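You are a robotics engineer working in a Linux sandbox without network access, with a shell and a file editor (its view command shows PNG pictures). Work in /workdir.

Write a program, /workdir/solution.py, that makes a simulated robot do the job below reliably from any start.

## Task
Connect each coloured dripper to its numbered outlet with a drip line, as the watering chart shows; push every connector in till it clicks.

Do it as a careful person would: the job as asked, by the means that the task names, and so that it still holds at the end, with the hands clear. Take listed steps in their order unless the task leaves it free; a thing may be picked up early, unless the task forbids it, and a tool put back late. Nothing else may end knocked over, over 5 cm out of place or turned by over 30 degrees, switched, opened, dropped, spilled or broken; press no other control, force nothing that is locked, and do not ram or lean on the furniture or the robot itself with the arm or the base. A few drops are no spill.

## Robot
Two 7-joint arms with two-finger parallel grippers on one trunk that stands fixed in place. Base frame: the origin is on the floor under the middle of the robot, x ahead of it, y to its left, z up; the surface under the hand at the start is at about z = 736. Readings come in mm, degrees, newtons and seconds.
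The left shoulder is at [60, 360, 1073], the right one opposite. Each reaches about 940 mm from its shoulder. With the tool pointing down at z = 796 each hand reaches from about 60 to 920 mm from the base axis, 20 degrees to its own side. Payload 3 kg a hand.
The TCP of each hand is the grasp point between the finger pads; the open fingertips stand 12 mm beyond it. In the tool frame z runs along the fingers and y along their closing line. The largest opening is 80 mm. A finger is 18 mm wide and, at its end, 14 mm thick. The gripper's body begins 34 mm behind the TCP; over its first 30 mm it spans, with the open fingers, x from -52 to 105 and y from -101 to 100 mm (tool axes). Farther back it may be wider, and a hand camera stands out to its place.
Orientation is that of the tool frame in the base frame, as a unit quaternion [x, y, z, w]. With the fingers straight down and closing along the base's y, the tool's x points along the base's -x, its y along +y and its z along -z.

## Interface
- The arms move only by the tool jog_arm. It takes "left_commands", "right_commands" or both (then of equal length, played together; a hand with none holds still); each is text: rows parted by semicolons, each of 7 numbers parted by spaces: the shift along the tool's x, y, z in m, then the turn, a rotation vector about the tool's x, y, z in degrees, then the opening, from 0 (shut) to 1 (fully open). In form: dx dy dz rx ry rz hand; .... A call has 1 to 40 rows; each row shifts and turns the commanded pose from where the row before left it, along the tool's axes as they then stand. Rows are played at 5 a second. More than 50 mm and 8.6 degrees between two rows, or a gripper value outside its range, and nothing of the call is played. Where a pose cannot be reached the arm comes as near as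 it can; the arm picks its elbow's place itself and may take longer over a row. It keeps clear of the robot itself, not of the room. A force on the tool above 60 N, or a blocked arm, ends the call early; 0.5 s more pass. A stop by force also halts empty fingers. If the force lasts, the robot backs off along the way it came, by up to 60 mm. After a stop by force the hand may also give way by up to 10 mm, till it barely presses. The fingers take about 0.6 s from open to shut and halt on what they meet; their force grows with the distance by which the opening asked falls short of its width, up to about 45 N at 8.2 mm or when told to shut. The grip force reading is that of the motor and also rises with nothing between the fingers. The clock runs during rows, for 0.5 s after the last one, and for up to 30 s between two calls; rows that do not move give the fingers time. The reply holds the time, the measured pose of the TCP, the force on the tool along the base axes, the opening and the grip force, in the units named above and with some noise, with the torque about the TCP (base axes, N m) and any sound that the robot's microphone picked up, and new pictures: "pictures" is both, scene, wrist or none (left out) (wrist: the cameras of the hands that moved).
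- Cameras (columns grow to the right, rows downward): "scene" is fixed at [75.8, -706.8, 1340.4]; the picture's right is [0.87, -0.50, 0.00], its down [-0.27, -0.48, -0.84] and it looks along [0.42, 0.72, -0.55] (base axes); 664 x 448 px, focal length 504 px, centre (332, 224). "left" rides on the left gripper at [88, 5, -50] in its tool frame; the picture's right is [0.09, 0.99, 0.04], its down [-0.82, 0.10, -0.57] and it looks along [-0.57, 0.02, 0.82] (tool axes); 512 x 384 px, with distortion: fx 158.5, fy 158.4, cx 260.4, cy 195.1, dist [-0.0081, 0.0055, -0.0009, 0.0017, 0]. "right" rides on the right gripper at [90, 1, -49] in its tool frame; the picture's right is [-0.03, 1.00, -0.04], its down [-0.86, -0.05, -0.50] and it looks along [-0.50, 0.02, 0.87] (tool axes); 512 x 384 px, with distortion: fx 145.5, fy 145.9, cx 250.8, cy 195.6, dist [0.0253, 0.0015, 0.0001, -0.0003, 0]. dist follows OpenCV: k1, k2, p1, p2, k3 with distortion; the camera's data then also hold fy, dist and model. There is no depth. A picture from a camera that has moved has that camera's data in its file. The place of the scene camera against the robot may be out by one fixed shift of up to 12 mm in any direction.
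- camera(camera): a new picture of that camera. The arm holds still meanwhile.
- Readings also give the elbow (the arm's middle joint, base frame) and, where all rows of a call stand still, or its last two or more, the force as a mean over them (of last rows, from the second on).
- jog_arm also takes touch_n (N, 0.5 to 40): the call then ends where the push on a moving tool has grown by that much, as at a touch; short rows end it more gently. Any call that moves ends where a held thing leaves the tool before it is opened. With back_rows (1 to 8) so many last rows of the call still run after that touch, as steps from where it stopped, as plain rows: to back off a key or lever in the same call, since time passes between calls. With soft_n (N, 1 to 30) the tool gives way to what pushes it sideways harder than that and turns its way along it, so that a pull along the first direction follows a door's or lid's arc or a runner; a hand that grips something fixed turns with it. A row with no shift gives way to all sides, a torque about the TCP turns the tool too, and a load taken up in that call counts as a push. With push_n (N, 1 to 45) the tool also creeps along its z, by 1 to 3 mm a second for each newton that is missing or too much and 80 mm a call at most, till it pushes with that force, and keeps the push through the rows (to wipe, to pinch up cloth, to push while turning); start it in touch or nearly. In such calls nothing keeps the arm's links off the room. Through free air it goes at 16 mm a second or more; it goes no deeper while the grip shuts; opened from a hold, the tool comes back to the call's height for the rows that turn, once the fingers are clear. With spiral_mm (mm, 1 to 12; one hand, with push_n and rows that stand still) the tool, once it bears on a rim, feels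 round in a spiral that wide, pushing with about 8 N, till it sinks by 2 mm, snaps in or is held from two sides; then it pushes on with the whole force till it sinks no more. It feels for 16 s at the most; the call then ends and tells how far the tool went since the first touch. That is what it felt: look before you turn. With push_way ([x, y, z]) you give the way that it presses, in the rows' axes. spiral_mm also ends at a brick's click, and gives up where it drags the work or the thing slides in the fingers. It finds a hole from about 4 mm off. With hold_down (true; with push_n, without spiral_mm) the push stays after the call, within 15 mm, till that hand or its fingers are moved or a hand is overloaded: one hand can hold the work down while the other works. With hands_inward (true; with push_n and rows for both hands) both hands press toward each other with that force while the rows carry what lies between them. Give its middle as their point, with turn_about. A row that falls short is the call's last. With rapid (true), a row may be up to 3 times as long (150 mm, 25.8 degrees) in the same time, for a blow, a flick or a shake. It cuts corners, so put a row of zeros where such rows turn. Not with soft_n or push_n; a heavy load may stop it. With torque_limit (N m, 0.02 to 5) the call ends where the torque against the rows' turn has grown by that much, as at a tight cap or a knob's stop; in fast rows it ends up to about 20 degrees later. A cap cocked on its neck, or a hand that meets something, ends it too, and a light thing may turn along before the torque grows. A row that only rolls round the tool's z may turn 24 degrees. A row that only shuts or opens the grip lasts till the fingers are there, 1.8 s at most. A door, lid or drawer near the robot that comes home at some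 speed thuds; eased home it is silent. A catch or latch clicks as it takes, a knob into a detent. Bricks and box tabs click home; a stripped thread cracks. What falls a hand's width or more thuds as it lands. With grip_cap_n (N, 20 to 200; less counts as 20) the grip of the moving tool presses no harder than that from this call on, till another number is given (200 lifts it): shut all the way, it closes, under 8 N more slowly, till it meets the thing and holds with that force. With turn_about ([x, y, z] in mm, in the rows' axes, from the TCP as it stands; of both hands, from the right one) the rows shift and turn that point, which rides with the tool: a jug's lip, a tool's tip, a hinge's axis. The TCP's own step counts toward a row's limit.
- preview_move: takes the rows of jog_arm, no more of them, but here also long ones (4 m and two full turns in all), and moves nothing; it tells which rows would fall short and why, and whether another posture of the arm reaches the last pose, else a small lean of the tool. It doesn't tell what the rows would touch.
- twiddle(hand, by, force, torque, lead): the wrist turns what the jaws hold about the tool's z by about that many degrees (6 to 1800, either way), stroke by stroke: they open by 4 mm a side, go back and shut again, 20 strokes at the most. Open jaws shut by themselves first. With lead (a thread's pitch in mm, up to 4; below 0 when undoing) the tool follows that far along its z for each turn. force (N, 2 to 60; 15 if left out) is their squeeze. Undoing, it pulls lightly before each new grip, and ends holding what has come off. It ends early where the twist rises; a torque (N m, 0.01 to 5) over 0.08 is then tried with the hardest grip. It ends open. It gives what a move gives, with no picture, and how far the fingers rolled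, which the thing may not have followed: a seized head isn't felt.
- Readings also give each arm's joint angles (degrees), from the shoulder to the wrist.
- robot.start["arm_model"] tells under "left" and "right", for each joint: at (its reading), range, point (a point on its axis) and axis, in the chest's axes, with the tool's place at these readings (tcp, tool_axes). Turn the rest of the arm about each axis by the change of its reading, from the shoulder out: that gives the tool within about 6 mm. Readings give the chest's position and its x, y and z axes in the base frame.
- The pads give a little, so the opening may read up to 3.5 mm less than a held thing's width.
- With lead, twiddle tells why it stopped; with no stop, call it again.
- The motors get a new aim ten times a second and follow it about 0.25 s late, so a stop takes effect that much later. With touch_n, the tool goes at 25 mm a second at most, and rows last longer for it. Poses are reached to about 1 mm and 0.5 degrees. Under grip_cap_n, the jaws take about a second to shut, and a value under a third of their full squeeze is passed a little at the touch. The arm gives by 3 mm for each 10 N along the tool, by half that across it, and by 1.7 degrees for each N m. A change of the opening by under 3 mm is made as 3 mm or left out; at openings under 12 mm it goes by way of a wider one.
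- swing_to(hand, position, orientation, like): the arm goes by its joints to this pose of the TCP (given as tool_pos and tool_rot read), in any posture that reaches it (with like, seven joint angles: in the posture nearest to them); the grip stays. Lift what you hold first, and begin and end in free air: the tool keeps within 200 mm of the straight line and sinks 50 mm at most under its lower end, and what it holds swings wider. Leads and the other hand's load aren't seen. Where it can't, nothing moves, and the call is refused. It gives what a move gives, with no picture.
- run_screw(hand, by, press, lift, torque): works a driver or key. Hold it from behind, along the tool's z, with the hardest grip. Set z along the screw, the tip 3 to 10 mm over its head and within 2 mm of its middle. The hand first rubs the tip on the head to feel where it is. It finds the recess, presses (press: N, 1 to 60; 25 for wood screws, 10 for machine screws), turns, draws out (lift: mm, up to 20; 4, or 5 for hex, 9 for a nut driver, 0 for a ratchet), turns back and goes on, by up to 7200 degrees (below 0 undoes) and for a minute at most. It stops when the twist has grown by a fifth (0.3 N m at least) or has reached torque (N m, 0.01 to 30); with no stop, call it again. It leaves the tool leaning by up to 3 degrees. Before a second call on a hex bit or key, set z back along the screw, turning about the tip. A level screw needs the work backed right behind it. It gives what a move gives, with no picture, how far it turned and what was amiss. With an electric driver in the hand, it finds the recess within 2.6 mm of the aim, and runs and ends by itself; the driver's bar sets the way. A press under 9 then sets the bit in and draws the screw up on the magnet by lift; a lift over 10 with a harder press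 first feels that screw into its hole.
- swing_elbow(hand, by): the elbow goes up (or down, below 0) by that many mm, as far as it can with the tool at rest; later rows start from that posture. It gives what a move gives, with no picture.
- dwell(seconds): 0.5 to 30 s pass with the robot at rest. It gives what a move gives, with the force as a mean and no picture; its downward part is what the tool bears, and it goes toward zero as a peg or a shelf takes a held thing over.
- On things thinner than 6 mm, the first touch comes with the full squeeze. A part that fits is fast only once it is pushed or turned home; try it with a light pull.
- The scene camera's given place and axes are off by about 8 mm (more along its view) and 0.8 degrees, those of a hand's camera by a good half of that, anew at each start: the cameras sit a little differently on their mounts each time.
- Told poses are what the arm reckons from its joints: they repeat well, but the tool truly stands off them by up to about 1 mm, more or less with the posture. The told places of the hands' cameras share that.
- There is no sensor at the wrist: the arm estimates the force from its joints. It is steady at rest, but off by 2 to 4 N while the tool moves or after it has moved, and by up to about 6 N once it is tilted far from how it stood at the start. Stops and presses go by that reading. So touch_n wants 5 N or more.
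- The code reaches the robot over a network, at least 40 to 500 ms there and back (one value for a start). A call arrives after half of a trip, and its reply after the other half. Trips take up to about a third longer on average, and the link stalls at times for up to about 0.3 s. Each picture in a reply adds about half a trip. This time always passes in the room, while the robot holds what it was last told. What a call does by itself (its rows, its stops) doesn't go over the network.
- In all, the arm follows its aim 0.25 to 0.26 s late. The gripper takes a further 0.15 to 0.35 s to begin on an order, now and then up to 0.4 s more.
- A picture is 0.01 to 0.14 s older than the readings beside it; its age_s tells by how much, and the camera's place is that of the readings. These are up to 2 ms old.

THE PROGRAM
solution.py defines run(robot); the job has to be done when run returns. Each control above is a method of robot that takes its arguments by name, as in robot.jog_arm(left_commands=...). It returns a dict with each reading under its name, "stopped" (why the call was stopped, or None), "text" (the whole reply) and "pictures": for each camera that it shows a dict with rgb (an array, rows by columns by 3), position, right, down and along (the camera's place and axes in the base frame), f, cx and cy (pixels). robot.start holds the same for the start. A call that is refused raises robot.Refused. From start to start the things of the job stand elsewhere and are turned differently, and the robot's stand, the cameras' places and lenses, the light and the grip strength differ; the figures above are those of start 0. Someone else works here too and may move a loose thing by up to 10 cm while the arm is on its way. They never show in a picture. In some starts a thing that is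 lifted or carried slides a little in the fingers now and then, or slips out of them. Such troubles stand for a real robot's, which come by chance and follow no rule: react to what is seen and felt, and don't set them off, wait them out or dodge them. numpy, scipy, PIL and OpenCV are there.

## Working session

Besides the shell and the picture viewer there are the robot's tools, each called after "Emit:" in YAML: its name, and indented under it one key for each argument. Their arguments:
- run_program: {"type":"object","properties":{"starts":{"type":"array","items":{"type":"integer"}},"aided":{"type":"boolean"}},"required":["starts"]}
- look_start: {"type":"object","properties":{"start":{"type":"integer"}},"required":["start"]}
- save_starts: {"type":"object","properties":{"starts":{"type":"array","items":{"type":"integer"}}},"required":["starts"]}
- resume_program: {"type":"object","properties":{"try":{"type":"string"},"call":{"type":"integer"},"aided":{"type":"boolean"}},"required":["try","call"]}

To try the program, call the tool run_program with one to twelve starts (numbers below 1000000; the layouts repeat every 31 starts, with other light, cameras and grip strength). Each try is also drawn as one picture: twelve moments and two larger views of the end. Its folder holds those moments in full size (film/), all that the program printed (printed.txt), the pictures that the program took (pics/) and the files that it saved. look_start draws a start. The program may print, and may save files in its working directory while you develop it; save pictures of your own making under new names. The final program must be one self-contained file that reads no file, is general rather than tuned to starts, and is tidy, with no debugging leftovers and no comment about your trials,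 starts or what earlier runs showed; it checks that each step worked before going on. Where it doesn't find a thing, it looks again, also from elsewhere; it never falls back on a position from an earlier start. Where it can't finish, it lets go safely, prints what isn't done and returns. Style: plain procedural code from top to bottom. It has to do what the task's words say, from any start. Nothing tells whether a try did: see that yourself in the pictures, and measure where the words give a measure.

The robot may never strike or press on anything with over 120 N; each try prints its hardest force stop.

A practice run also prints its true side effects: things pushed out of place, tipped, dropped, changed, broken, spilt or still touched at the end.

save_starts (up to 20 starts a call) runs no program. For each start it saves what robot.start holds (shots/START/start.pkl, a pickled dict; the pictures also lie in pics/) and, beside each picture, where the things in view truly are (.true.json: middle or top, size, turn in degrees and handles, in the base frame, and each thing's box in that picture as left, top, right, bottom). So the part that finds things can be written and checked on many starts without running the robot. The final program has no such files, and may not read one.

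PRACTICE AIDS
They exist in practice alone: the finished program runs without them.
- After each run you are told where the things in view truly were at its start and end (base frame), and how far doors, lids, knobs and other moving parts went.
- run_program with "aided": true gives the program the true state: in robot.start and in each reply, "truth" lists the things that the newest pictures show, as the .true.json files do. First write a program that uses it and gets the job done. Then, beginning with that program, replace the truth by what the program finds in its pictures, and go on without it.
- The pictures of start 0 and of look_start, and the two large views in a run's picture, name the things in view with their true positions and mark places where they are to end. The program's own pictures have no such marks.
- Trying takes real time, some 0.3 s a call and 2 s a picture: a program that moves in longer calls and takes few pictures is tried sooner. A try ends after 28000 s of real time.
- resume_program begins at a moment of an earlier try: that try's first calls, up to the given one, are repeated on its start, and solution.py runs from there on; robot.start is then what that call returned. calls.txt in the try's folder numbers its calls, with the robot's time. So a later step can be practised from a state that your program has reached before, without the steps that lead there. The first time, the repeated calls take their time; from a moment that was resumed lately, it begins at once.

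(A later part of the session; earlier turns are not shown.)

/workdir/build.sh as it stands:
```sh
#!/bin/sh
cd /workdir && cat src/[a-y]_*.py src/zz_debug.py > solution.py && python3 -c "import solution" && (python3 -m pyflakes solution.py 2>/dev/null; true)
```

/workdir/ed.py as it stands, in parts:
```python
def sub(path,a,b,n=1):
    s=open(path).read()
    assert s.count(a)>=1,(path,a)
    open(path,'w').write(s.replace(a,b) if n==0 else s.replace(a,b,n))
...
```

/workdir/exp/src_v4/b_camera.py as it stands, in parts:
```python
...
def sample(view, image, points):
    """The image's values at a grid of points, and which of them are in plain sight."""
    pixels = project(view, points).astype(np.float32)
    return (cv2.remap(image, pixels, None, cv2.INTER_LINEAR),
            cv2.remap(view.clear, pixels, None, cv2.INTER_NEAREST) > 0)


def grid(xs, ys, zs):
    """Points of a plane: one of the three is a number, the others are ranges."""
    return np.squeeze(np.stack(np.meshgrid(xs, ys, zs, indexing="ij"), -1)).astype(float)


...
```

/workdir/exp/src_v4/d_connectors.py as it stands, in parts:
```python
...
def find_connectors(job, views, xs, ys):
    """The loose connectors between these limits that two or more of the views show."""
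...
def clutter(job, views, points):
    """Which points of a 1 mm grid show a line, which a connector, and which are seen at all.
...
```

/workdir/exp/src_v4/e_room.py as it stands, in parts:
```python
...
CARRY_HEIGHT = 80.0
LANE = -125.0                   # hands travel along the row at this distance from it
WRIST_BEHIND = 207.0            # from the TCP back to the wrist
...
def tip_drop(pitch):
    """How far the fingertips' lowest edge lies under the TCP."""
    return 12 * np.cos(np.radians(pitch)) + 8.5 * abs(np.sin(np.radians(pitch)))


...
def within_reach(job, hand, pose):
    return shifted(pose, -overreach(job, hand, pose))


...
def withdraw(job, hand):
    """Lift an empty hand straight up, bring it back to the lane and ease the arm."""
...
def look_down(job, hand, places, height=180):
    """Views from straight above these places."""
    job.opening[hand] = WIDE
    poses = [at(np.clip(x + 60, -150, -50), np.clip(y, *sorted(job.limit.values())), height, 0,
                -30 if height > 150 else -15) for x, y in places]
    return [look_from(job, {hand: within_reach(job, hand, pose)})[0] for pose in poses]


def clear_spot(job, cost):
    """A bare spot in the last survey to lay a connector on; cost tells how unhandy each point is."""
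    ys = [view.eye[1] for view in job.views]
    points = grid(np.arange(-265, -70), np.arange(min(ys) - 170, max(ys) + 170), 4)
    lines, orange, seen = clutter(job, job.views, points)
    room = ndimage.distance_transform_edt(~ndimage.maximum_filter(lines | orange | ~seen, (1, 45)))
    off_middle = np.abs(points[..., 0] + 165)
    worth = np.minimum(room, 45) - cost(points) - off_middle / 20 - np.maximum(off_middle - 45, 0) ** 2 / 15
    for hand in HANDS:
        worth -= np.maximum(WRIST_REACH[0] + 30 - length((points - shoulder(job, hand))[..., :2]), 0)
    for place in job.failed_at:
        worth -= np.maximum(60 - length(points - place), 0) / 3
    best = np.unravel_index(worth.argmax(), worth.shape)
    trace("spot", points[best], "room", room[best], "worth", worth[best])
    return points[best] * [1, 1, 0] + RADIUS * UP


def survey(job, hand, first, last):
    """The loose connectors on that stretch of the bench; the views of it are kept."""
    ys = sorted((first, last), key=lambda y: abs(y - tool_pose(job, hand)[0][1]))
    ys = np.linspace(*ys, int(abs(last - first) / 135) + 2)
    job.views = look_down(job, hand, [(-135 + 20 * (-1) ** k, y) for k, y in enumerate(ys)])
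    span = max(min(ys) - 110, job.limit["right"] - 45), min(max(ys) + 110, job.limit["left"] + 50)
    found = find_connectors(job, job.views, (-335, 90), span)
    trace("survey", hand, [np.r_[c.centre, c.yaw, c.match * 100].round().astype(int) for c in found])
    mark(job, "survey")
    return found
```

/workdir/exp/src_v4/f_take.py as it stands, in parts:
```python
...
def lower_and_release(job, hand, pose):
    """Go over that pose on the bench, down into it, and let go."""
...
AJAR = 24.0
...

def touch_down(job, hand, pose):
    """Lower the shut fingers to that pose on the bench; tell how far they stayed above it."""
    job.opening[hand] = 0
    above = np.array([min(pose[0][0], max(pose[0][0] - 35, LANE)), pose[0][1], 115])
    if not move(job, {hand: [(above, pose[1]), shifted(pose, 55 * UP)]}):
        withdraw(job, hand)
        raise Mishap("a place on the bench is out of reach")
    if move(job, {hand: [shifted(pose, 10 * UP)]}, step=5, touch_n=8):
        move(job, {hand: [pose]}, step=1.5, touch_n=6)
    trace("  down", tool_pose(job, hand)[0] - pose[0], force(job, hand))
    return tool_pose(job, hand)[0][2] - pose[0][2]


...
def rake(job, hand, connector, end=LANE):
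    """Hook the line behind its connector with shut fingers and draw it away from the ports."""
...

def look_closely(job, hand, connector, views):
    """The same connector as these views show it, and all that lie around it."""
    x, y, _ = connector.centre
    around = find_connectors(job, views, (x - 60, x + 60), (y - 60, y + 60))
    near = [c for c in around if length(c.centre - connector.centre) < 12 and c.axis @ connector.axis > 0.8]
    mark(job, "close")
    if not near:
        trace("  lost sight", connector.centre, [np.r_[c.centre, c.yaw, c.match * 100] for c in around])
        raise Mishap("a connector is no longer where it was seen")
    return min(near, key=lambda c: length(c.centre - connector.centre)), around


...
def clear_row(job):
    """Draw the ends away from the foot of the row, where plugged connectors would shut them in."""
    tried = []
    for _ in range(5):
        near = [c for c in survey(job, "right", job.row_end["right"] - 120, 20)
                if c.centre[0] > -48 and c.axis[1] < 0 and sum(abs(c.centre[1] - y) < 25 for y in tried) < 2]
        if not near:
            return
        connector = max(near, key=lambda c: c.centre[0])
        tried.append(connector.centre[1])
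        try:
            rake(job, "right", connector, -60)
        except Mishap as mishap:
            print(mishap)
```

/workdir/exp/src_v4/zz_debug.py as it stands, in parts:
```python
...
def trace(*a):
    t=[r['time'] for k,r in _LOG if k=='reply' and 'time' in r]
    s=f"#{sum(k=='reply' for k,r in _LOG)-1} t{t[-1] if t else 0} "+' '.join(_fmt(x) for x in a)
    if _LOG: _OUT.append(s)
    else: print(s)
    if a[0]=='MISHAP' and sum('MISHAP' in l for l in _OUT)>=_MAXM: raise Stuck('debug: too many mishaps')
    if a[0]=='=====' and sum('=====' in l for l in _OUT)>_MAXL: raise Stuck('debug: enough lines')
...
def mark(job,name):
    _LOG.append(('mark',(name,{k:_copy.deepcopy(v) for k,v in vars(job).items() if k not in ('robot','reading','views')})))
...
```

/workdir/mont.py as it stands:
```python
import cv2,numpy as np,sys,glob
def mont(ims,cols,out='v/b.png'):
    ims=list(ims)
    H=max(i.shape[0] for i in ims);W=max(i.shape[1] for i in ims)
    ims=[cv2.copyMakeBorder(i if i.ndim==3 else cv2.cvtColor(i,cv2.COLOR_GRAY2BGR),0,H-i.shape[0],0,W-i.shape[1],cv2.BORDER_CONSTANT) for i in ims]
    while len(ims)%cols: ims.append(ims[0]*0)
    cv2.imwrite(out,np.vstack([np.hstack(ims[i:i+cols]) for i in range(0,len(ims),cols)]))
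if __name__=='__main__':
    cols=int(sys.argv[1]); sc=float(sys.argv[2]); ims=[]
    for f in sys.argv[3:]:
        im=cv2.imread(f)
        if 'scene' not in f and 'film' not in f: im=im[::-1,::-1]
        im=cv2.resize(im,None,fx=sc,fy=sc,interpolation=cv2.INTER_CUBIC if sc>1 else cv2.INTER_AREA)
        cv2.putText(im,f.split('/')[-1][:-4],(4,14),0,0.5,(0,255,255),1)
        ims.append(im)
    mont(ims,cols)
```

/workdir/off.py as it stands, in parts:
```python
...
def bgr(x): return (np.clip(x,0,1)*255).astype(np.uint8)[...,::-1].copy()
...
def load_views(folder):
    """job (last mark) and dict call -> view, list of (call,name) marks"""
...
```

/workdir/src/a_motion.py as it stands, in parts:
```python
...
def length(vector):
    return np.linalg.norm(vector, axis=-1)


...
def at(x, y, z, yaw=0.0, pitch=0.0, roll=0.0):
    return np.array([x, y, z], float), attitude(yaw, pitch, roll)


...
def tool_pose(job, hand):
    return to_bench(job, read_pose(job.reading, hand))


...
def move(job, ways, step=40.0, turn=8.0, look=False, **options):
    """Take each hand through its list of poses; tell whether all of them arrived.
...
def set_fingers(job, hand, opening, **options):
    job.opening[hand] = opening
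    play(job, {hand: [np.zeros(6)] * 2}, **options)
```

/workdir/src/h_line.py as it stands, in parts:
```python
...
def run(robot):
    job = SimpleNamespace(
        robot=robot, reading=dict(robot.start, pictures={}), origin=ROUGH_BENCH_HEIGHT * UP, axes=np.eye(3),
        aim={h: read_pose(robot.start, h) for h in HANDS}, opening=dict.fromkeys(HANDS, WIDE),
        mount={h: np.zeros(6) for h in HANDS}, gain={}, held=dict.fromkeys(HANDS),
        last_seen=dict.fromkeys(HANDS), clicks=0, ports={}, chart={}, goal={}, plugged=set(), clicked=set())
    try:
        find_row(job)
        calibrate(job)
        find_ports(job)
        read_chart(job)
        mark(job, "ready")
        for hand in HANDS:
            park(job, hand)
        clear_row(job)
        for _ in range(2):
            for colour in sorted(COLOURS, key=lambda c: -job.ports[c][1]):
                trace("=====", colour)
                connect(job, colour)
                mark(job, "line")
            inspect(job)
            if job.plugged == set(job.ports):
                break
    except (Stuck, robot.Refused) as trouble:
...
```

```bash
cd /workdir && cat off.py; cat ed.py
```

```text
import pickle,glob,sys,os
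import numpy as np, cv2
from types import SimpleNamespace
np.set_printoptions(precision=1,suppress=True,linewidth=200)
SRC=[f for f in sorted(glob.glob('src/[a-y]_*.py'))]
for f in SRC: exec(compile(open(f).read(),f,'exec'),globals())
def trace(*a): print(*a)
def mark(*a): pass
from mont import mont
def load(folder,frame='survey'):
    log=pickle.load(open(folder+'/log.pkl','rb'))
    marks={}
    for k,r in log:
        if k=='mark': marks[r[0]]=r[1]
    job=SimpleNamespace(**marks[frame])
    groups={};cur=[];truth={}
    n=-1
    for k,r in log:
        if k=='mark': groups.setdefault(r[0],[]).extend(cur);cur=[];continue
        n+=1
        if 'left_tool_pos' in r: job.reading=r
        for c,p in r['pictures'].items():
            if c=='scene': continue
            v=new_view(job,c,dict(p,rgb=cv2.imdecode(p['rgb'],1))); v.call=n; v.truth=r.get('truth'); v.reading=job.reading; cur.append(v)
    groups['end']=cur
    return job,groups,log
def bgr(x): return (np.clip(x,0,1)*255).astype(np.uint8)[...,::-1].copy()
def load9(s):
    job,g,log=load(f'runs/009_start{s}')
    holes=holes_in_row(job,g['ports'])
    row=[h[0] for h in holes]
    rebase(job,row[-5]*[1,1,0],row[0]-row[-1])
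    for k in g:
        for v in g[k]: place_view(job,v)
    return job,g,log
def true_conns(job,truths):
    out={}
    for tr in truths:
        lines=[t for t in tr or [] if t['name']=='drip line']
        for t in tr or []:
            if t['name']=='line connector':
                c=np.array(t['centre']); a=None
                best=[np.array(k) for l in lines for k in l.get('corners',[]) if 17<length(np.array(k)-c)<24]
                y=np.radians(t['yaw']+90); a=np.array([np.cos(y),np.sin(y),0.])
                out[tuple(c)]=((c-job.origin)@job.axes,a@job.axes,t['tilt'])
    return list(out.values())
def draw_conn(v,cs,scale=1):
    im=bgr(v.rgb)
    if scale!=1: im=cv2.resize(im,None,fx=scale,fy=scale,interpolation=cv2.INTER_CUBIC)
    for c in cs:
        b=unit(np.cross(c.axis,UP)); u=np.cross(b,c.axis); a=np.linspace(0,2*np.pi,24)
        ring=np.cos(a)[:,None]*b+np.sin(a)[:,None]*u
        for (s0,s1,r),col in zip(CONNECTOR,((255,0,0),(255,255,0),(0,255,0))):
            p=project(v,np.r_[c.centre+s0*c.axis+r*ring,c.centre+s1*c.axis+r*ring])
            if np.abs(p).max()>900: continue
            h=cv2.convexHull((((p+0.5)*scale-0.5)*16).astype(np.int32))
            cv2.polylines(im,[h],True,col,1,cv2.LINE_AA,4)
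    return im
def crop_conn(v,c,size=160,cs=None,mm=45):
    p=project(v,c.centre); d=(c.centre-v.eye)@v.axes[:,2]; half=mm*v.lens[0,0]/d; sc=size/2/half
    im=draw_conn(v,cs or [c],sc); return cv2.getRectSubPix(im,(size,size),tuple(map(float,(p+.5)*sc)))[::-1,::-1].copy()
def load_views(folder):
    """job (last mark) and dict call -> view, list of (call,name) marks"""
    log=pickle.load(open(folder+'/log.pkl','rb'))
    job=SimpleNamespace(**[r[1] for k,r in log if k=='mark'][-1])
    V={};marks=[];n=-1;R=[]
    for k,r in log:
        if k=='mark': marks.append((n,r[0],r[1]));continue
        n+=1;R.append(r)
    class Lazy(dict):
        def __missing__(s,n):
            m=n
            while 'left_tool_pos' not in R[m]: m-=1
            job.reading=R[m]
            c,p=[(c,p) for c,p in R[n]['pictures'].items() if c!='scene'][0]
            s[n]=new_view(job,c,dict(p,rgb=cv2.imdecode(p['rgb'],1))); s[n].call=n; s[n].truth=R[n].get('truth'); return s[n]
    return job,Lazy(),marks,R
def sub(path,a,b,n=1):
    s=open(path).read()
    assert s.count(a)>=1,(path,a)
    open(path,'w').write(s.replace(a,b) if n==0 else s.replace(a,b,n))
def between(path,a,b,new):
    s=open(path).read()
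    i=s.index(a); j=s.index(b,i) if b else len(s)
    open(path,'w').write(s[:i]+new+s[j:])
```

```bash
cd /workdir && cat > t10.py <<'E'
from off import *
def survey_views(V,R,n):
    out=[]
    while 'survey' in R[n]['who']:
        if R[n]['pictures']: out.append(V[n])
        n-=1
    return out
if __name__=='__main__':
  ims=[]
  for run in ('022_start122','018_start91','022_start31','022_start45','022_start50'):
    job,V,marks,R=load_views('runs/'+run)
    for n,name,_ in [m for m in marks if m[1]=='survey'][:1]:
        views=survey_views(V,R,n)
        pts=grid(np.arange(-340,-150),np.arange(-520,200),2.5)
        acc=0;w=0
        for v in views:
            c,ok=sample(v,v.rgb,pts); ww=ok*np.exp(-(length((pts-v.eye)[...,:2])/70)**2)+1e-12
            acc=acc+c*ww[...,None]; w=w+ww
        im=bgr(acc/w[...,None])
        lines,orange,seen=clutter(job,views,pts)
        m=im.copy(); m[lines]=(0,0,255); m[orange]=(0,255,255); m[~seen]//=3
        print(run,[v.eye.round() for v in views], np.median((acc/w[...,None]).max(2),1)[40:80:2].round(2).tolist())
        ims+= [im[::-1,::-1].copy(),m[::-1,::-1].copy()]
  mont(ims,2)
E
python3 t10.py
```

```text
022_start122 [array([-108.,   25.,  273.]), array([-148.,  -80.,  274.]), array([-109., -187.,  274.]), array([-148., -293.,  273.]), array([-107., -399.,  273.])] [0.3, 0.27, 0.31, 0.33, 0.33, 0.33, 0.32, 0.32, 0.32, 0.31, 0.31, 0.32, 0.31, 0.33, 0.49, 0.54, 0.56, 0.55, 0.55, 0.54]
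018_start91 [array([-107.,   30.,  268.]), array([-147.,  -76.,  268.]), array([-107., -182.,  268.]), array([-147., -288.,  269.]), array([-106., -394.,  269.])] [0.35, 0.35, 0.34, 0.28, 0.33, 0.35, 0.35, 0.36, 0.34, 0.34, 0.34, 0.34, 0.34, 0.34, 0.39, 0.47, 0.47, 0.47, 0.47, 0.46]
022_start31 [array([-109.,   23.,  265.]), array([-149.,  -82.,  265.]), array([-109., -190.,  265.]), array([-150., -295.,  264.]), array([-109., -401.,  264.])] [0.39, 0.38, 0.34, 0.33, 0.37, 0.37, 0.37, 0.36, 0.36, 0.35, 0.34, 0.34, 0.34, 0.37, 0.42, 0.45, 0.46, 0.46, 0.45, 0.45]
022_start45 [array([-112.,   17.,  276.]), array([-152.,  -90.,  275.]), array([-111., -195.,  276.]), array([-151., -302.,  276.]), array([-112., -408.,  275.])] [0.25, 0.28, 0.29, 0.29, 0.29, 0.28, 0.28, 0.28, 0.29, 0.29, 0.28, 0.27, 0.26, 0.27, 0.42, 0.51, 0.51, 0.51, 0.52, 0.5]
022_start50 [array([-114.,   30.,  266.]), array([-154.,  -76.,  266.]), array([-113., -182.,  266.]), array([-153., -288.,  266.]), array([-113., -394.,  266.])] [0.37, 0.29, 0.37, 0.4, 0.39, 0.39, 0.38, 0.38, 0.37, 0.37, 0.37, 0.37, 0.36, 0.36, 0.48, 0.59, 0.59, 0.59, 0.59, 0.58]
```

View /workdir/v/b.png

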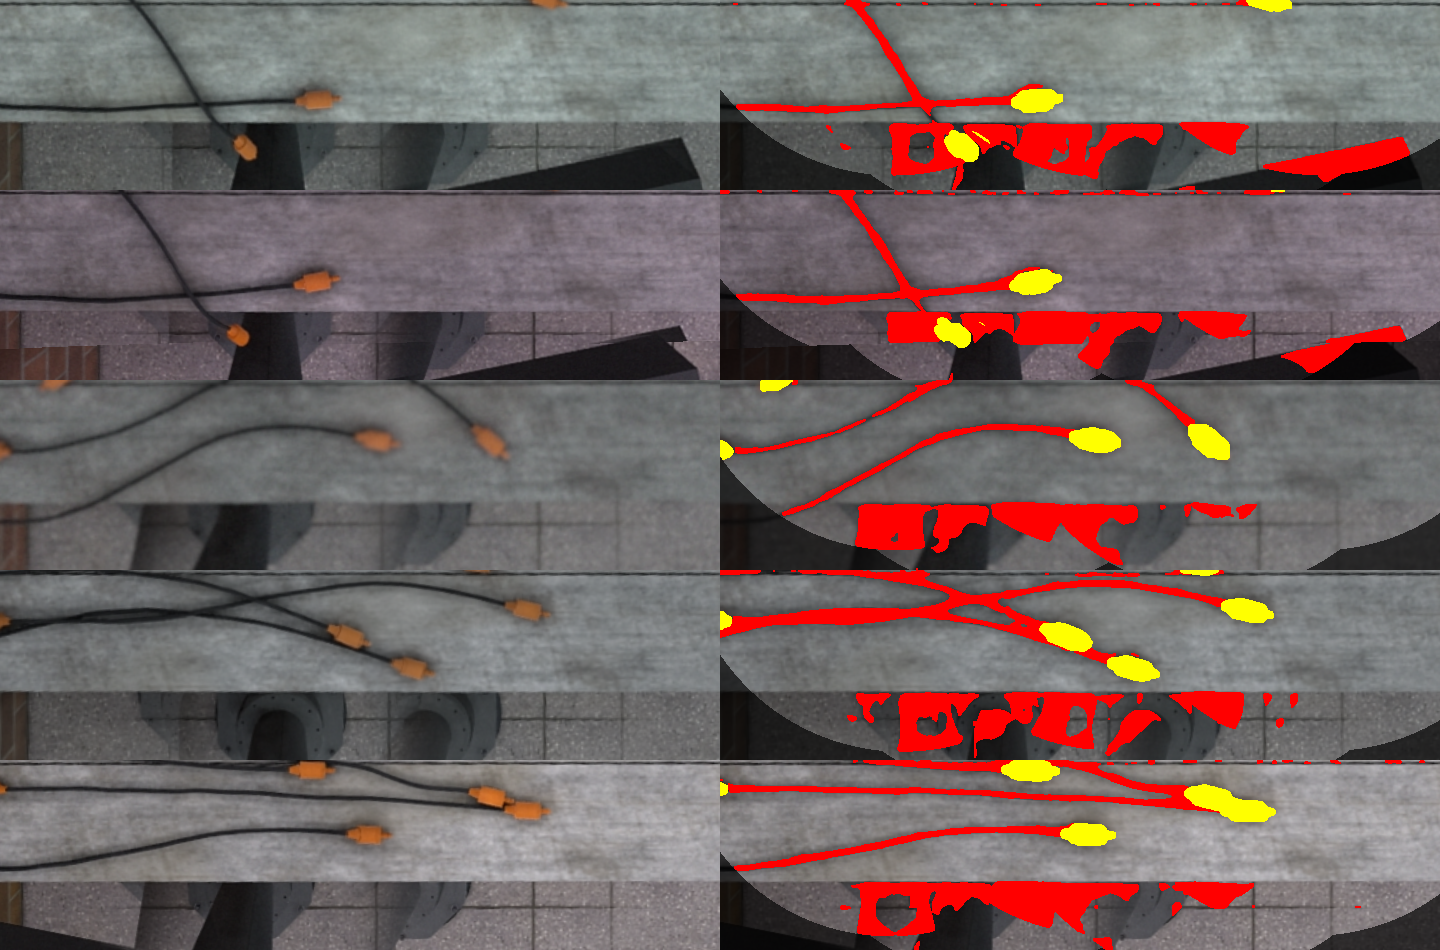

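```bash
cd /workdir && python3 - <<'E'
from ed import sub,between
s=open('src/e_room.py').read()
i=s.index('def survey(')
open('src/e_room.py','w').write(s[:i])
sub('src/e_room.py','''LANE = -125.0 ''','''FRONT_EDGE = -272.0             # of the bench
LANE = -125.0 ''')
sub('src/e_room.py','''def clear_spot(job, cost):
    """A bare spot in the last survey to lay a connector on; cost tells how unhandy each point is."""
    ys = [view.eye[1] for view in job.views]
    points = grid(np.arange(-265, -70), np.arange(min(ys) - 170, max(ys) + 170), 4)
    lines, orange, seen = clutter(job, job.views, points)
''','''def surveyed_bench(job):
    """A 1 mm grid over the bench as far as the last survey went, from just inside its front edge."""
    ys = [view.eye[1] for view in job.views]
    return grid(np.arange(FRONT_EDGE + 6, -70), np.arange(min(ys) - 170, max(ys) + 170), 4)


def clear_spot(job, cost):
    """A bare spot in the last survey to lay a connector on; cost tells how unhandy each point is."""
    points = surveyed_bench(job)
    lines, orange, seen = clutter(job, job.views, points)
''')
sub('src/f_take.py','''def touch_down(job, hand, pose):
    """Lower the shut fingers to that pose on the bench; tell how far they stayed above it."""
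    job.opening[hand] = 0
''','''def touch_down(job, hand, pose, opening=0):
    """Lower the fingers to that pose on the bench; tell how far they stayed above it."""
    job.opening[hand] = opening
''')
sub('src/f_take.py','''def look_closely(''','''def line_over_edge(job):
    """Place and yaw to pinch a line that runs off the front edge in the last survey; None if none does."""
    points = surveyed_bench(job)
    lines, orange, _ = clutter(job, job.views, points)
    first, yaws, steps = np.meshgrid(np.arange(55, lines.shape[1] - 55), np.arange(-50, 51, 5), np.arange(60))
    cells = np.round([steps * np.cos(np.radians(yaws)), first + steps * np.sin(np.radians(yaws))]).astype(int)
    on_line = np.average(lines[tuple(cells)], 2, np.linspace(2, 1, 60))
    best = np.unravel_index(on_line.argmax(), on_line.shape)
    if on_line[best] < 0.85:
        return None
    along = cells[0][best][20:], cells[1][best][20:]
    crowd = ndimage.uniform_filter((lines | orange) * 1.0, 45)
    return points[along][crowd[along].argmin()], yaws[best][0]


def haul_in(job, hand, place, yaw):
    """Pinch a line that hangs over the edge, lift its end onto the bench and lay it down along the row."""
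    x, y, _ = place
    way = np.copysign(1, yaw)
    trace("haul", hand, place, yaw)
    if touch_down(job, hand, at(x, y, tip_drop(0) + 0.7, yaw), AJAR) < 3:
        set_fingers(job, hand, 0)
        trace("  pinched", job.reading[hand + "_opening"])
        lift = [at(x + 20, y, 150, yaw), at(LANE - 40, y - 50 * way, 150, 75 * way)]
        move(job, {hand: [within_reach(job, hand, pose) for pose in lift]}, step=15, turn=6, touch_n=13)
        trace("  lifted", job.reading[hand + "_opening"], tool_pose(job, hand)[0])
        lower_and_release(job, hand, at(LANE - 40, y, 20, 75 * way))
    withdraw(job, hand)


def survey(job, hand, first, last):
    """The loose connectors on that stretch, once no line hangs off it; the views of it are kept."""
    while True:
        ys = sorted((first, last), key=lambda y: abs(y - tool_pose(job, hand)[0][1]))
        ys = np.linspace(*ys, int(abs(last - first) / 135) + 2)
        job.views = look_down(job, hand, [(-135 + 20 * (-1) ** k, y) for k, y in enumerate(ys)])
        hanging = job.hauls_left and line_over_edge(job)
        if not hanging:
            break
        job.hauls_left -= 1
        haul_in(job, hand, *hanging)
    span = max(min(ys) - 110, job.limit["right"] - 45), min(max(ys) + 110, job.limit["left"] + 50)
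    found = find_connectors(job, job.views, (FRONT_EDGE - 63, 90), span)
    trace("survey", hand, [np.r_[c.centre, c.yaw, c.match * 100].round().astype(int) for c in found])
    mark(job, "survey")
    return found


def look_closely(''')
sub('src/f_take.py','''        try:
            rake(job, "right", connector, -60)
        except Mishap as mishap:
            print(mishap)
''','''        rake(job, "right", connector, -60)
''')
sub('src/h_line.py','''        clear_row(job)
''','''        with contextlib.suppress(Mishap):
            clear_row(job)
''')
sub('src/h_line.py','''clicks=0, ports={}''','''clicks=0, hauls_left=4,
        ports={}''')
E
./build.sh
cat > t11.py <<'E'
from t10 import *
import re
src=open('src/f_take.py').read()
i=src.index('def line_over_edge');j=src.index('def haul_in')
exec(src[i:j].replace('    if on_line[best] < 0.85:','    job.score=on_line[best]\n    if on_line[best] < 0.5:'),globals())
for run in sorted(glob.glob('runs/02[12]*'))+['runs/018_start91']:
    job,V,marks,R=load_views(run)
    out=[]
    for n,name,_ in [m for m in marks if m[1]=='survey']:
        job.views=survey_views(V,R,n)
        r=line_over_edge(job)
        if r: out.append((n,round(job.score,2),r[0][:2].round().astype(int).tolist(),int(r[1])))
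    print(run,out)
E
python3 t11.py | sed 's/np.float64//g'
```

```text
runs/021_start32 []
runs/021_start37 []
runs/021_start38 [(39, (0.78), [-228, -5], -50), (44, (0.81), [-228, -5], -50)]
runs/021_start40 []
runs/021_start41 []
runs/021_start65 []
runs/022_start122 [(32, (1.0), [-215, 19], 30), (45, (1.0), [-213, 19], 25), (58, (1.0), [-216, 18], 30), (63, (1.0), [-216, 18], 30), (92, (1.0), [-215, 20], 30), (154, (1.0), [-214, 19], 25), (167, (1.0), [-215, 21], 30), (186, (1.0), [-216, 71], 30), (215, (1.0), [-215, 141], 20), (274, (1.0), [-221, 139], 20), (303, (1.0), [-227, 122], 15), (351, (1.0), [-228, 122], 15), (364, (1.0), [-223, 122], 15), (448, (1.0), [-248, 97], -25), (468, (1.0), [-247, 34], -15), (488, (1.0), [-246, 17], -10), (504, (1.0), [-246, 16], -5), (520, (1.0), [-246, 17], -5), (532, (1.0), [-246, 15], -5), (544, (1.0), [-246, 17], -10), (557, (1.0), [-246, 18], 0), (567, (1.0), [-246, 17], -5), (579, (1.0), [-246, 16], -10), (592, (1.0), [-246, 18], 0), (602, (1.0), [-246, 16], -5), (614, (1.0), [-246, 16], -10), (627, (1.0), [-245, 18], 0)]
runs/022_start31 [(32, (0.67), [-228, 39], -50), (37, (0.67), [-228, 39], -50)]
runs/022_start45 []
runs/022_start46 [(39, (0.53), [-253, -72], -50), (52, (0.54), [-253, -72], -50), (57, (0.54), [-253, -74], -50), (145, (0.53), [-253, -73], -50)]
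runs/022_start48 [(32, (0.95), [-228, -151], -50), (45, (0.95), [-228, -151], -50), (50, (0.95), [-228, -151], -50), (79, (0.95), [-228, -152], -50), (96, (0.85), [-224, -155], -45), (159, (0.95), [-228, -152], -50), (172, (0.97), [-228, -150], -50), (175, (0.97), [-228, -150], -50), (194, (0.95), [-228, -150], -50), (222, (0.93), [-228, -154], -50), (280, (0.95), [-228, -152], -50)]
runs/022_start49 []
runs/022_start50 []
runs/022_start75 [(32, (0.67), [-228, -10], 50), (45, (0.65), [-228, -12], 50), (58, (0.65), [-228, -11], 50), (63, (0.65), [-228, -12], 50)]
runs/018_start91 [(31, (1.0), [-218, 28], 30), (44, (1.0), [-215, 29], 30), (57, (1.0), [-215, 30], 30), (62, (1.0), [-215, 31], 30), (88, (1.0), [-218, 32], 30), (134, (1.0), [-215, 32], 30), (147, (1.0), [-222, 32], 30), (151, (1.0), [-222, 32], 30), (170, (1.0), [-215, 89], 30), (196, (1.0), [-216, 131], 20), (242, (1.0), [-227, 127], 20), (268, (1.0), [-236, 114], 20), (314, (1.0), [-222, 119], 15), (327, (1.0), [-224, 119], 15), (411, (0.95), [-247, 37], -15), (431, (1.0), [-246, -41], -10), (451, (1.0), [-247, -44], 15)]
```

```bash
cd /workdir && sed -i "s/for run in ('022_start122'.*/for run in sys.argv[1:]:/" t10.py && python3 t10.py 022_start48 021_start38 022_start75 022_start46 >/dev/null
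```

```text
(no output)
```

View /workdir/v/b.png

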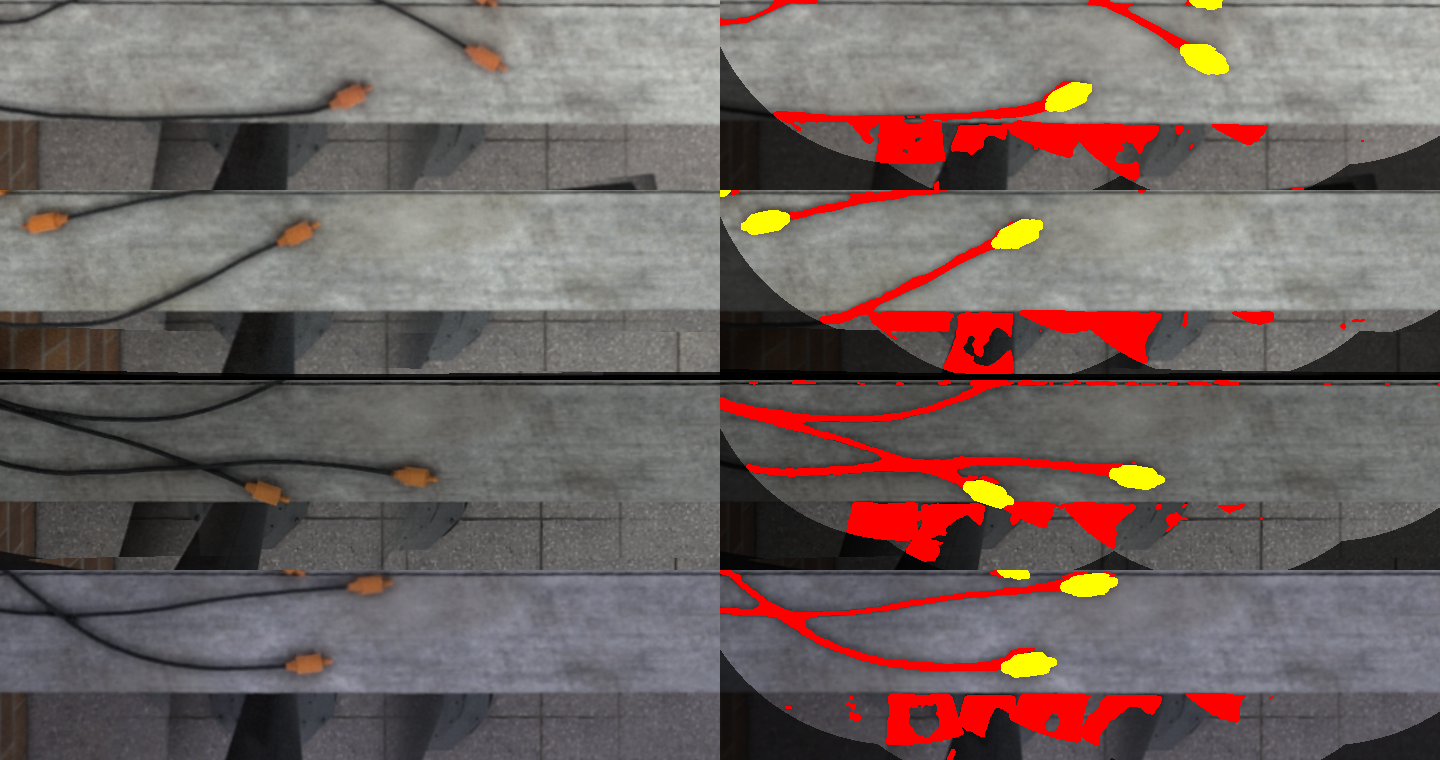

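```bash
cd /workdir && python3 - <<'E'
from ed import sub,between
sub('src/f_take.py','''    first, yaws, steps = np.meshgrid(np.arange(55, lines.shape[1] - 55), np.arange(-50, 51, 5), np.arange(60))
''','''    lines &= ~orange & (job.limit["right"] < points[..., 1]) & (points[..., 1] < job.limit["left"])
    first, yaws, steps = np.meshgrid(np.arange(55, lines.shape[1] - 55), np.arange(-45, 46, 5), np.arange(60))
''')
E
./build.sh; python3 t11.py | sed 's/np.float64//g' | cut -c1-260
```

```text
runs/021_start32 []
runs/021_start37 []
runs/021_start38 [(39, (0.58), [-224, -8], -45), (44, (0.65), [-224, -3], -45)]
runs/021_start40 []
runs/021_start41 []
runs/021_start65 []
runs/022_start122 [(32, (1.0), [-215, 19], 30), (45, (1.0), [-213, 19], 25), (58, (1.0), [-216, 18], 30), (63, (1.0), [-216, 18], 30), (92, (1.0), [-215, 20], 30), (154, (1.0), [-214, 19], 25), (167, (1.0), [-215, 21], 30), (186, (1.0), [-216, 71], 30), (215, 
runs/022_start31 [(32, (0.53), [-224, 42], -45), (37, (0.53), [-224, 42], -45)]
runs/022_start45 []
runs/022_start46 [(39, (0.5), [-252, -74], -45), (52, (0.5), [-252, -74], -45), (57, (0.5), [-252, -75], -45), (145, (0.5), [-252, -74], -45)]
runs/022_start48 [(32, (0.87), [-224, -150], -45), (45, (0.85), [-224, -149], -45), (50, (0.87), [-224, -149], -45), (79, (0.89), [-224, -152], -45), (96, (0.85), [-224, -155], -45), (159, (0.85), [-224, -149], -45), (172, (0.91), [-224, -150], -45), (175, (0.
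runs/022_start49 []
runs/022_start50 []
runs/022_start75 [(32, (0.63), [-224, -10], 45), (45, (0.61), [-224, -11], 45), (58, (0.61), [-224, -11], 45), (63, (0.61), [-224, -11], 45)]
runs/018_start91 [(31, (1.0), [-218, 28], 30), (44, (1.0), [-215, 29], 30), (57, (1.0), [-215, 30], 30), (62, (1.0), [-215, 31], 30), (88, (1.0), [-218, 32], 30), (134, (1.0), [-215, 32], 30), (147, (1.0), [-222, 32], 30), (151, (1.0), [-222, 32], 30), (170, (
```

Emit:
run_program:
  starts: [153,51,54,55,57,58,59,61]
  aided: true

```text
start 153: the simulator could not run this start; take another

start 51: the program ran to its end; ended at 1387 s after 707 calls; force stops 0; side effects: none; picture: runs/023_start51/film.png
truly, at the start (base frame, mm): drip line middle [286.0, 42.0, 739.0]; line connector middle [282.0, 305.0, 744.0], turned 26.0 degrees; line connector middle [283.0, -220.0, 744.0], turned -153.0 degrees; drip line middle [445.0, -209.0, 762.0]; line connector middle [594.0, -95.0, 791.0], turned 56.0 degrees; line connector middle [408.0, -453.0, 744.0], turned -5.0 degrees; drip line middle [445.0, 112.0, 739.0]; line connector middle [397.0, 378.0, 744.0], turned 8.0 degrees; line connector middle [472.0, -155.0, 744.0], turned 178.0 degrees; drip line middle [404.0, -114.0, 740.0]; line connector middle [341.0, 147.0, 744.0], turned 11.0 degrees; line connector middle [473.0, -374.0, 744.0], turned -165.0 degrees; drip line middle [461.0, 57.0, 742.0]; line connector middle [474.0, 325.0, 744.0], turned -2.0 degrees; line connector middle [389.0, -196.0, 745.0], turned 152.0 degrees; potted aster middle [596.0, 109.0, 833.0], turned -101.0 degrees
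truly, at the end (base frame, mm): drip line middle [278.0, 42.0, 739.0]; line connector middle [280.0, -225.0, 744.0], turned -159.0 degrees; drip line middle [373.0, 167.0, 748.0]; line connector middle [480.0, 317.0, 775.0], turned 91.0 degrees; drip line middle [410.0, 93.0, 738.0]; line connector middle [414.0, 363.0, 744.0], turned -3.0 degrees; line connector middle [420.0, -177.0, 744.0], turned 178.0 degrees; drip line middle [370.0, -135.0, 739.0]; line connector middle [444.0, -393.0, 744.0], turned -154.0 degrees; drip line middle [285.0, 118.0, 742.0]; line connector middle [357.0, 333.0, 744.0], turned -70.0 degrees; line connector middle [354.0, -127.0, 746.0], turned -127.0 degrees; baby pumpkin middle [380.0, -799.0, 756.0], turned -89.0 degrees; potted aster middle [604.0, 324.0, 823.0], turned -132.0 degrees; potted aster middle [602.0, 219.0, 824.0], turned -79.0 degrees; potted aster middle [596.0, 109.0, 833.0], turned -101.0 degrees
red: the connector did not stay in port red
red: the right hand has no proper hold of its connector
red: a hand could not bring its connector where it should go
red: a hand could not bring its connector where it should go
red: a connector is out of reach
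red: a hand could not bring its connector where it should go
Cannot go on: debug: too many mishaps
Not connected: red, yellow, green, blue, white

start 54: the program ran to its end; ended at 1721 s after 734 calls; force stops 0; side effects: none; picture: runs/023_start54/film.png
truly, at the start (base frame, mm): drip line middle [367.0, 49.0, 737.0]; line connector middle [352.0, 320.0, 742.0], turned 3.0 degrees; line connector middle [377.0, -221.0, 742.0], turned -178.0 degrees; drip line middle [407.0, -158.0, 738.0]; line connector middle [341.0, 101.0, 742.0], turned 6.0 degrees; line connector middle [425.0, -424.0, 742.0], turned -180.0 degrees; drip line middle [435.0, -27.0, 738.0]; line connector middle [396.0, 229.0, 742.0], turned -4.0 degrees; line connector middle [385.0, -251.0, 743.0], turned 150.0 degrees; drip line middle [482.0, -52.0, 737.0]; line connector middle [484.0, 186.0, 742.0], turned -51.0 degrees; line connector middle [505.0, -299.0, 742.0], turned 154.0 degrees; drip line middle [531.0, 0.0, 737.0]; line connector middle [487.0, 264.0, 742.0], turned 28.0 degrees; line connector middle [548.0, -270.0, 742.0], turned -176.0 degrees; potted aster middle [686.0, -205.0, 836.0], turned -61.0 degrees
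truly, at the end (base frame, mm): drip line middle [425.0, -1.0, 750.0]; line connector middle [542.0, 149.0, 774.0], turned -84.0 degrees; line connector middle [561.0, -116.0, 774.0], turned -136.0 degrees; drip line middle [426.0, 166.0, 750.0]; line connector middle [552.0, 4.0, 774.0], turned -88.0 degrees; drip line middle [431.0, 74.0, 752.0]; line connector middle [535.0, 248.0, 774.0], turned 94.0 degrees; line connector middle [559.0, -76.0, 774.0], turned 93.0 degrees; drip line middle [434.0, -111.0, 751.0]; line connector middle [568.0, -221.0, 774.0], turned -86.0 degrees; line connector middle [549.0, 44.0, 774.0], turned -88.0 degrees; drip line middle [440.0, -189.0, 754.0]; line connector middle [576.0, -320.0, 775.0], turned 108.0 degrees; line connector middle [555.0, -36.0, 774.0], turned -82.0 degrees; potted aster middle [635.0, 355.0, 821.0], turned -143.0 degrees; baby pumpkin middle [496.0, -772.0, 752.0], turned -86.0 degrees
blue: a connector is out of reach
All five drippers are connected.

start 55: the program ran to its end; ended at 1446 s after 553 calls; force stops 1, the hardest at 60 N; side effects: none; picture: runs/023_start55/film.png
truly, at the start (base frame, mm): drip line middle [407.0, 126.0, 751.0]; line connector middle [534.0, 363.0, 755.0], turned -26.0 degrees; line connector middle [303.0, -121.0, 755.0], turned 168.0 degrees; drip line middle [374.0, -42.0, 750.0]; line connector middle [409.0, 226.0, 755.0], turned -7.0 degrees; line connector middle [333.0, -309.0, 755.0], turned 171.0 degrees; drip line middle [457.0, 77.0, 751.0]; line connector middle [465.0, 347.0, 756.0], turned 1.0 degrees; line connector middle [445.0, -193.0, 755.0], turned 173.0 degrees; drip line middle [478.0, -136.0, 750.0]; line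 connector middle [552.0, 121.0, 755.0], turned -13.0 degrees; line connector middle [351.0, -371.0, 755.0], turned 145.0 degrees; drip line middle [520.0, -24.0, 751.0]; line connector middle [530.0, 246.0, 755.0], turned -5.0 degrees; line connector middle [496.0, -292.0, 755.0], turned 160.0 degrees; potted aster middle [689.0, 216.0, 835.0], turned -138.0 degrees
truly, at the end (base frame, mm): drip line middle [428.0, -4.0, 764.0]; line connector middle [571.0, 127.0, 787.0], turned -96.0 degrees; line connector middle [540.0, -136.0, 787.0], turned -99.0 degrees; drip line middle [461.0, 157.0, 763.0]; line connector middle [554.0, -17.0, 787.0], turned -102.0 degrees; drip line middle [447.0, 67.0, 764.0]; line connector middle [583.0, 226.0, 787.0], turned -95.0 degrees; line connector middle [545.0, -96.0, 787.0], turned 87.0 degrees; drip line middle [408.0, -187.0, 765.0]; line connector middle [517.0, -340.0, 788.0], turned 84.0 degrees; line connector middle [549.0, -57.0, 788.0], turned 91.0 degrees; drip line middle [415.0, -100.0, 765.0]; line connector middle [528.0, -240.0, 788.0], turned 83.0 degrees; line connector middle [559.0, 23.0, 787.0], turned 84.0 degrees; potted aster middle [706.0, 326.0, 835.0], turned -173.0 degrees; baby pumpkin middle [352.0, -768.0, 766.0], turned -97.0 degrees
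white: a connector is out of reach
All five drippers are connected.

start 57: the program ran to its end; ended at 1469 s after 607 calls; force stops 0; side effects: none; picture: runs/023_start57/film.png
truly, at the start (base frame, mm): drip line middle [270.0, 98.0, 748.0]; line connector middle [247.0, 364.0, 753.0], turned -13.0 degrees; line connector middle [256.0, -169.0, 753.0], turned 171.0 degrees; drip line middle [336.0, -77.0, 748.0]; line connector middle [333.0, 194.0, 753.0], turned 1.0 degrees; line connector middle [334.0, -347.0, 753.0], turned 180.0 degrees; drip line middle [446.0, 135.0, 749.0]; line connector middle [387.0, 399.0, 753.0], turned 18.0 degrees; line connector middle [472.0, -132.0, 753.0], turned 176.0 degrees; drip line middle [376.0, 34.0, 748.0]; line connector middle [386.0, 303.0, 753.0], turned -4.0 degrees; line connector middle [347.0, -234.0, 753.0], turned 172.0 degrees; drip line middle [459.0, 40.0, 748.0]; line connector middle [476.0, 297.0, 753.0], turned 28.0 degrees; line connector middle [435.0, -227.0, 753.0], turned -178.0 degrees; potted aster middle [619.0, 272.0, 833.0], turned -89.0 degrees
truly, at the end (base frame, mm): drip line middle [369.0, -63.0, 762.0]; line connector middle [495.0, -196.0, 785.0], turned -90.0 degrees; line connector middle [499.0, 70.0, 785.0], turned -94.0 degrees; drip line middle [381.0, 105.0, 763.0]; line connector middle [502.0, 274.0, 785.0], turned -90.0 degrees; line connector middle [497.0, -51.0, 785.0], turned -92.0 degrees; drip line middle [370.0, 37.0, 761.0]; line connector middle [500.0, 174.0, 785.0], turned -89.0 degrees; line connector middle [497.0, -91.0, 785.0], turned 91.0 degrees; drip line middle [389.0, 191.0, 761.0]; line connector middle [503.0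, 374.0, 785.0], turned -89.0 degrees; line connector middle [499.0, 29.0, 785.0], turned -95.0 degrees; drip line middle [370.0, -152.0, 764.0]; line connector middle [493.0, -295.0, 786.0], turned -129.0 degrees; line connector middle [498.0, -11.0, 785.0], turned -90.0 degrees; potted aster middle [618.0, 381.0, 832.0], turned -83.0 degrees
All five drippers are connected.

start 58: the program ran to its end; ended at 1599 s after 651 calls; force stops 0; side effects: none; picture: runs/023_start58/film.png
truly, at the start (base frame, mm): drip line middle [377.0, 47.0, 735.0]; line connector middle [406.0, 313.0, 739.0], turned 165.0 degrees; line connector middle [425.0, -211.0, 739.0], turned 12.0 degrees; drip line middle [380.0, -100.0, 734.0]; line connector middle [433.0, 155.0, 739.0], turned -178.0 degrees; line connector middle [273.0, -337.0, 739.0], turned -6.0 degrees; drip line middle [454.0, -14.0, 734.0]; line connector middle [455.0, 235.0, 739.0], turned 36.0 degrees; line connector middle [393.0, -269.0, 739.0], turned -169.0 degrees; drip line middle [448.0, -116.0, 734.0]; line connector middle [541.0, 133.0, 739.0], turned -17.0 degrees; line connector middle [434.0, -373.0, 740.0], turned 162.0 degrees; drip line middle [512.0, -30.0, 734.0]; line connector middle [580.0, 228.0, 739.0], turned 165.0 degrees; line connector middle [503.0, -294.0, 739.0], turned 2.0 degrees; potted aster middle [704.0, 136.0, 819.0], turned -63.0 degrees
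truly, at the end (base frame, mm): drip line middle [426.0, -171.0, 748.0]; line connector middle [536.0, -315.0, 771.0], turned 81.0 degrees; line connector middle [570.0, -52.0, 771.0], turned -106.0 degrees; drip line middle [459.0, 3.0, 747.0]; line connector middle [597.0, 151.0, 771.0], turned -95.0 degrees; line connector middle [555.0, -172.0, 771.0], turned -103.0 degrees; drip line middle [440.0, -65.0, 747.0]; line connector middle [584.0, 52.0, 771.0], turned -96.0 degrees; line connector middle [550.0, -211.0, 771.0], turned -101.0 degrees; drip line middle [475.0, 88.0, 746.0]; line connector middle [610.0, 250.0, 771.0], turned -96.0 degrees; line connector middle [565.0, -92.0, 771.0], turned -101.0 degrees; drip line middle [417.0, -263.0, 748.0]; line connector middle [523.0, -414.0, 771.0], turned 87.0 degrees; line connector middle [560.0, -132.0, 771.0], turned 84.0 degrees; potted aster middle [733.0, 236.0, 818.0], turned -167.0 degrees
red: a connector is out of reach
green: a connector is out of reach
All five drippers are connected.

start 59: the program ran to its end; ended at 1301 s after 551 calls; force stops 0; side effects: none; picture: runs/023_start59/film.png
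truly, at the start (base frame, mm): drip line middle [293.0, 52.0, 744.0]; line connector middle [247.0, 307.0, 749.0], turned -7.0 degrees; line connector middle [272.0, -196.0, 749.0], turned 149.0 degrees; drip line middle [365.0, -113.0, 745.0]; line connector middle [319.0, 153.0, 749.0], turned 8.0 degrees; line connector middle [393.0, -381.0, 749.0], turned -178.0 degrees; drip line middle [372.0, 60.0, 745.0]; line connector middle [300.0, 282.0, 749.0], turned 58.0 degrees; line connector middle [331.0, -199.0, 749.0], turned 176.0 degrees; drip line middle [410.0, -73.0, 746.0]; line connector middle [474.0, 185.0, 749.0], turned 172.0 degrees; line connector middle [344.0, -325.0, 749.0], turned -28.0 degrees; drip line middle [435.0, -1.0, 745.0]; line connector middle [397.0, 262.0, 749.0], turned 17.0 degrees; line connector middle [487.0, -250.0, 749.0], turned -130.0 degrees; potted aster middle [593.0, 251.0, 829.0], turned -98.0 degrees
truly, at the end (base frame, mm): drip line middle [355.0, -93.0, 758.0]; line connector middle [485.0, -220.0, 781.0], turned 91.0 degrees; line connector middle [480.0, 45.0, 781.0], turned 94.0 degrees; drip line middle [354.0, 5.0, 757.0]; line connector middle [479.0, 150.0, 781.0], turned -89.0 degrees; line connector middle [483.0, -116.0, 781.0], turned 107.0 degrees; drip line middle [367.0, 164.0, 757.0]; line connector middle [477.0, 350.0, 781.0], turned -88.0 degrees; line connector middle [481.0, 5.0, 781.0], turned -94.0 degrees; drip line middle [366.0, 82.0, 756.0]; line connector middle [478.0, 250.0, 781.0], turned 90.0 degrees; line connector middle [483.0, -75.0, 781.0], turned 91.0 degrees; drip line middle [358.0, -182.0, 759.0]; line connector middle [486.0, -320.0, 781.0], turned 83.0 degrees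; line connector middle [482.0, -36.0, 781.0], turned -88.0 degrees; potted aster middle [601.0, 359.0, 828.0], turned -157.0 degrees
All five drippers are connected.

start 61: the program ran to its end; ended at 1331 s after 582 calls; force stops 0; side effects: none; picture: runs/023_start61/film.png
truly, at the start (base frame, mm): drip line middle [298.0, 143.0, 735.0]; line connector middle [241.0, 403.0, 740.0], turned 21.0 degrees; line connector middle [288.0, -121.0, 740.0], turned -178.0 degrees; drip line middle [366.0, -18.0, 735.0]; line connector middle [316.0, 243.0, 740.0], turned 20.0 degrees; line connector middle [339.0, -282.0, 740.0], turned 159.0 degrees; drip line middle [420.0, 189.0, 735.0]; line connector middle [405.0, 457.0, 740.0], turned -8.0 degrees; line connector middle [443.0, -80.0, 740.0], turned -177.0 degrees; drip line middle [387.0, 112.0, 735.0]; line connector middle [359.0, 381.0, 740.0], turned 6.0 degrees; line connector middle [410.0, -158.0, 740.0], turned -175.0 degrees; drip line middle [456.0, 122.0, 735.0]; line connector middle [471.0, 390.0, 740.0], turned -12.0 degrees; line connector middle [489.0, -145.0, 740.0], turned -167.0 degrees; potted aster middle [650.0, -97.0, 834.0], turned -101.0 degrees
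truly, at the end (base frame, mm): drip line middle [384.0, 165.0, 748.0]; line connector middle [482.0, 342.0, 772.0], turned -82.0 degrees; line connector middle [520.0, 19.0, 772.0], turned -86.0 degrees; drip line middle [381.0, 248.0, 748.0]; line connector middle [511.0, 99.0, 772.0], turned -87.0 degrees; drip line middle [384.0, 86.0, 749.0]; line connector middle [495.0, 243.0, 772.0], turned -82.0 degrees; line connector middle [525.0, -21.0, 772.0], turned -85.0 degrees; drip line middle [396.0, -14.0, 748.0]; line connector middle [537.0, -125.0, 772.0], turned 90.0 degrees; line connector middle [506.0, 139.0, 772.0], turned -96.0 degrees; drip line middle [407.0, -100.0, 750.0]; line connector middle [548.0, -224.0, 773.0], turned -152.0 degrees; line connector middle [516.0, 59.0, 772.0], turned -84.0 degrees; potted aster middle [580.0, 465.0, 819.0], turned -76.0 degrees; baby pumpkin middle [487.0, -679.0, 751.0], turned -83.0 degrees
All five drippers are connected.
```

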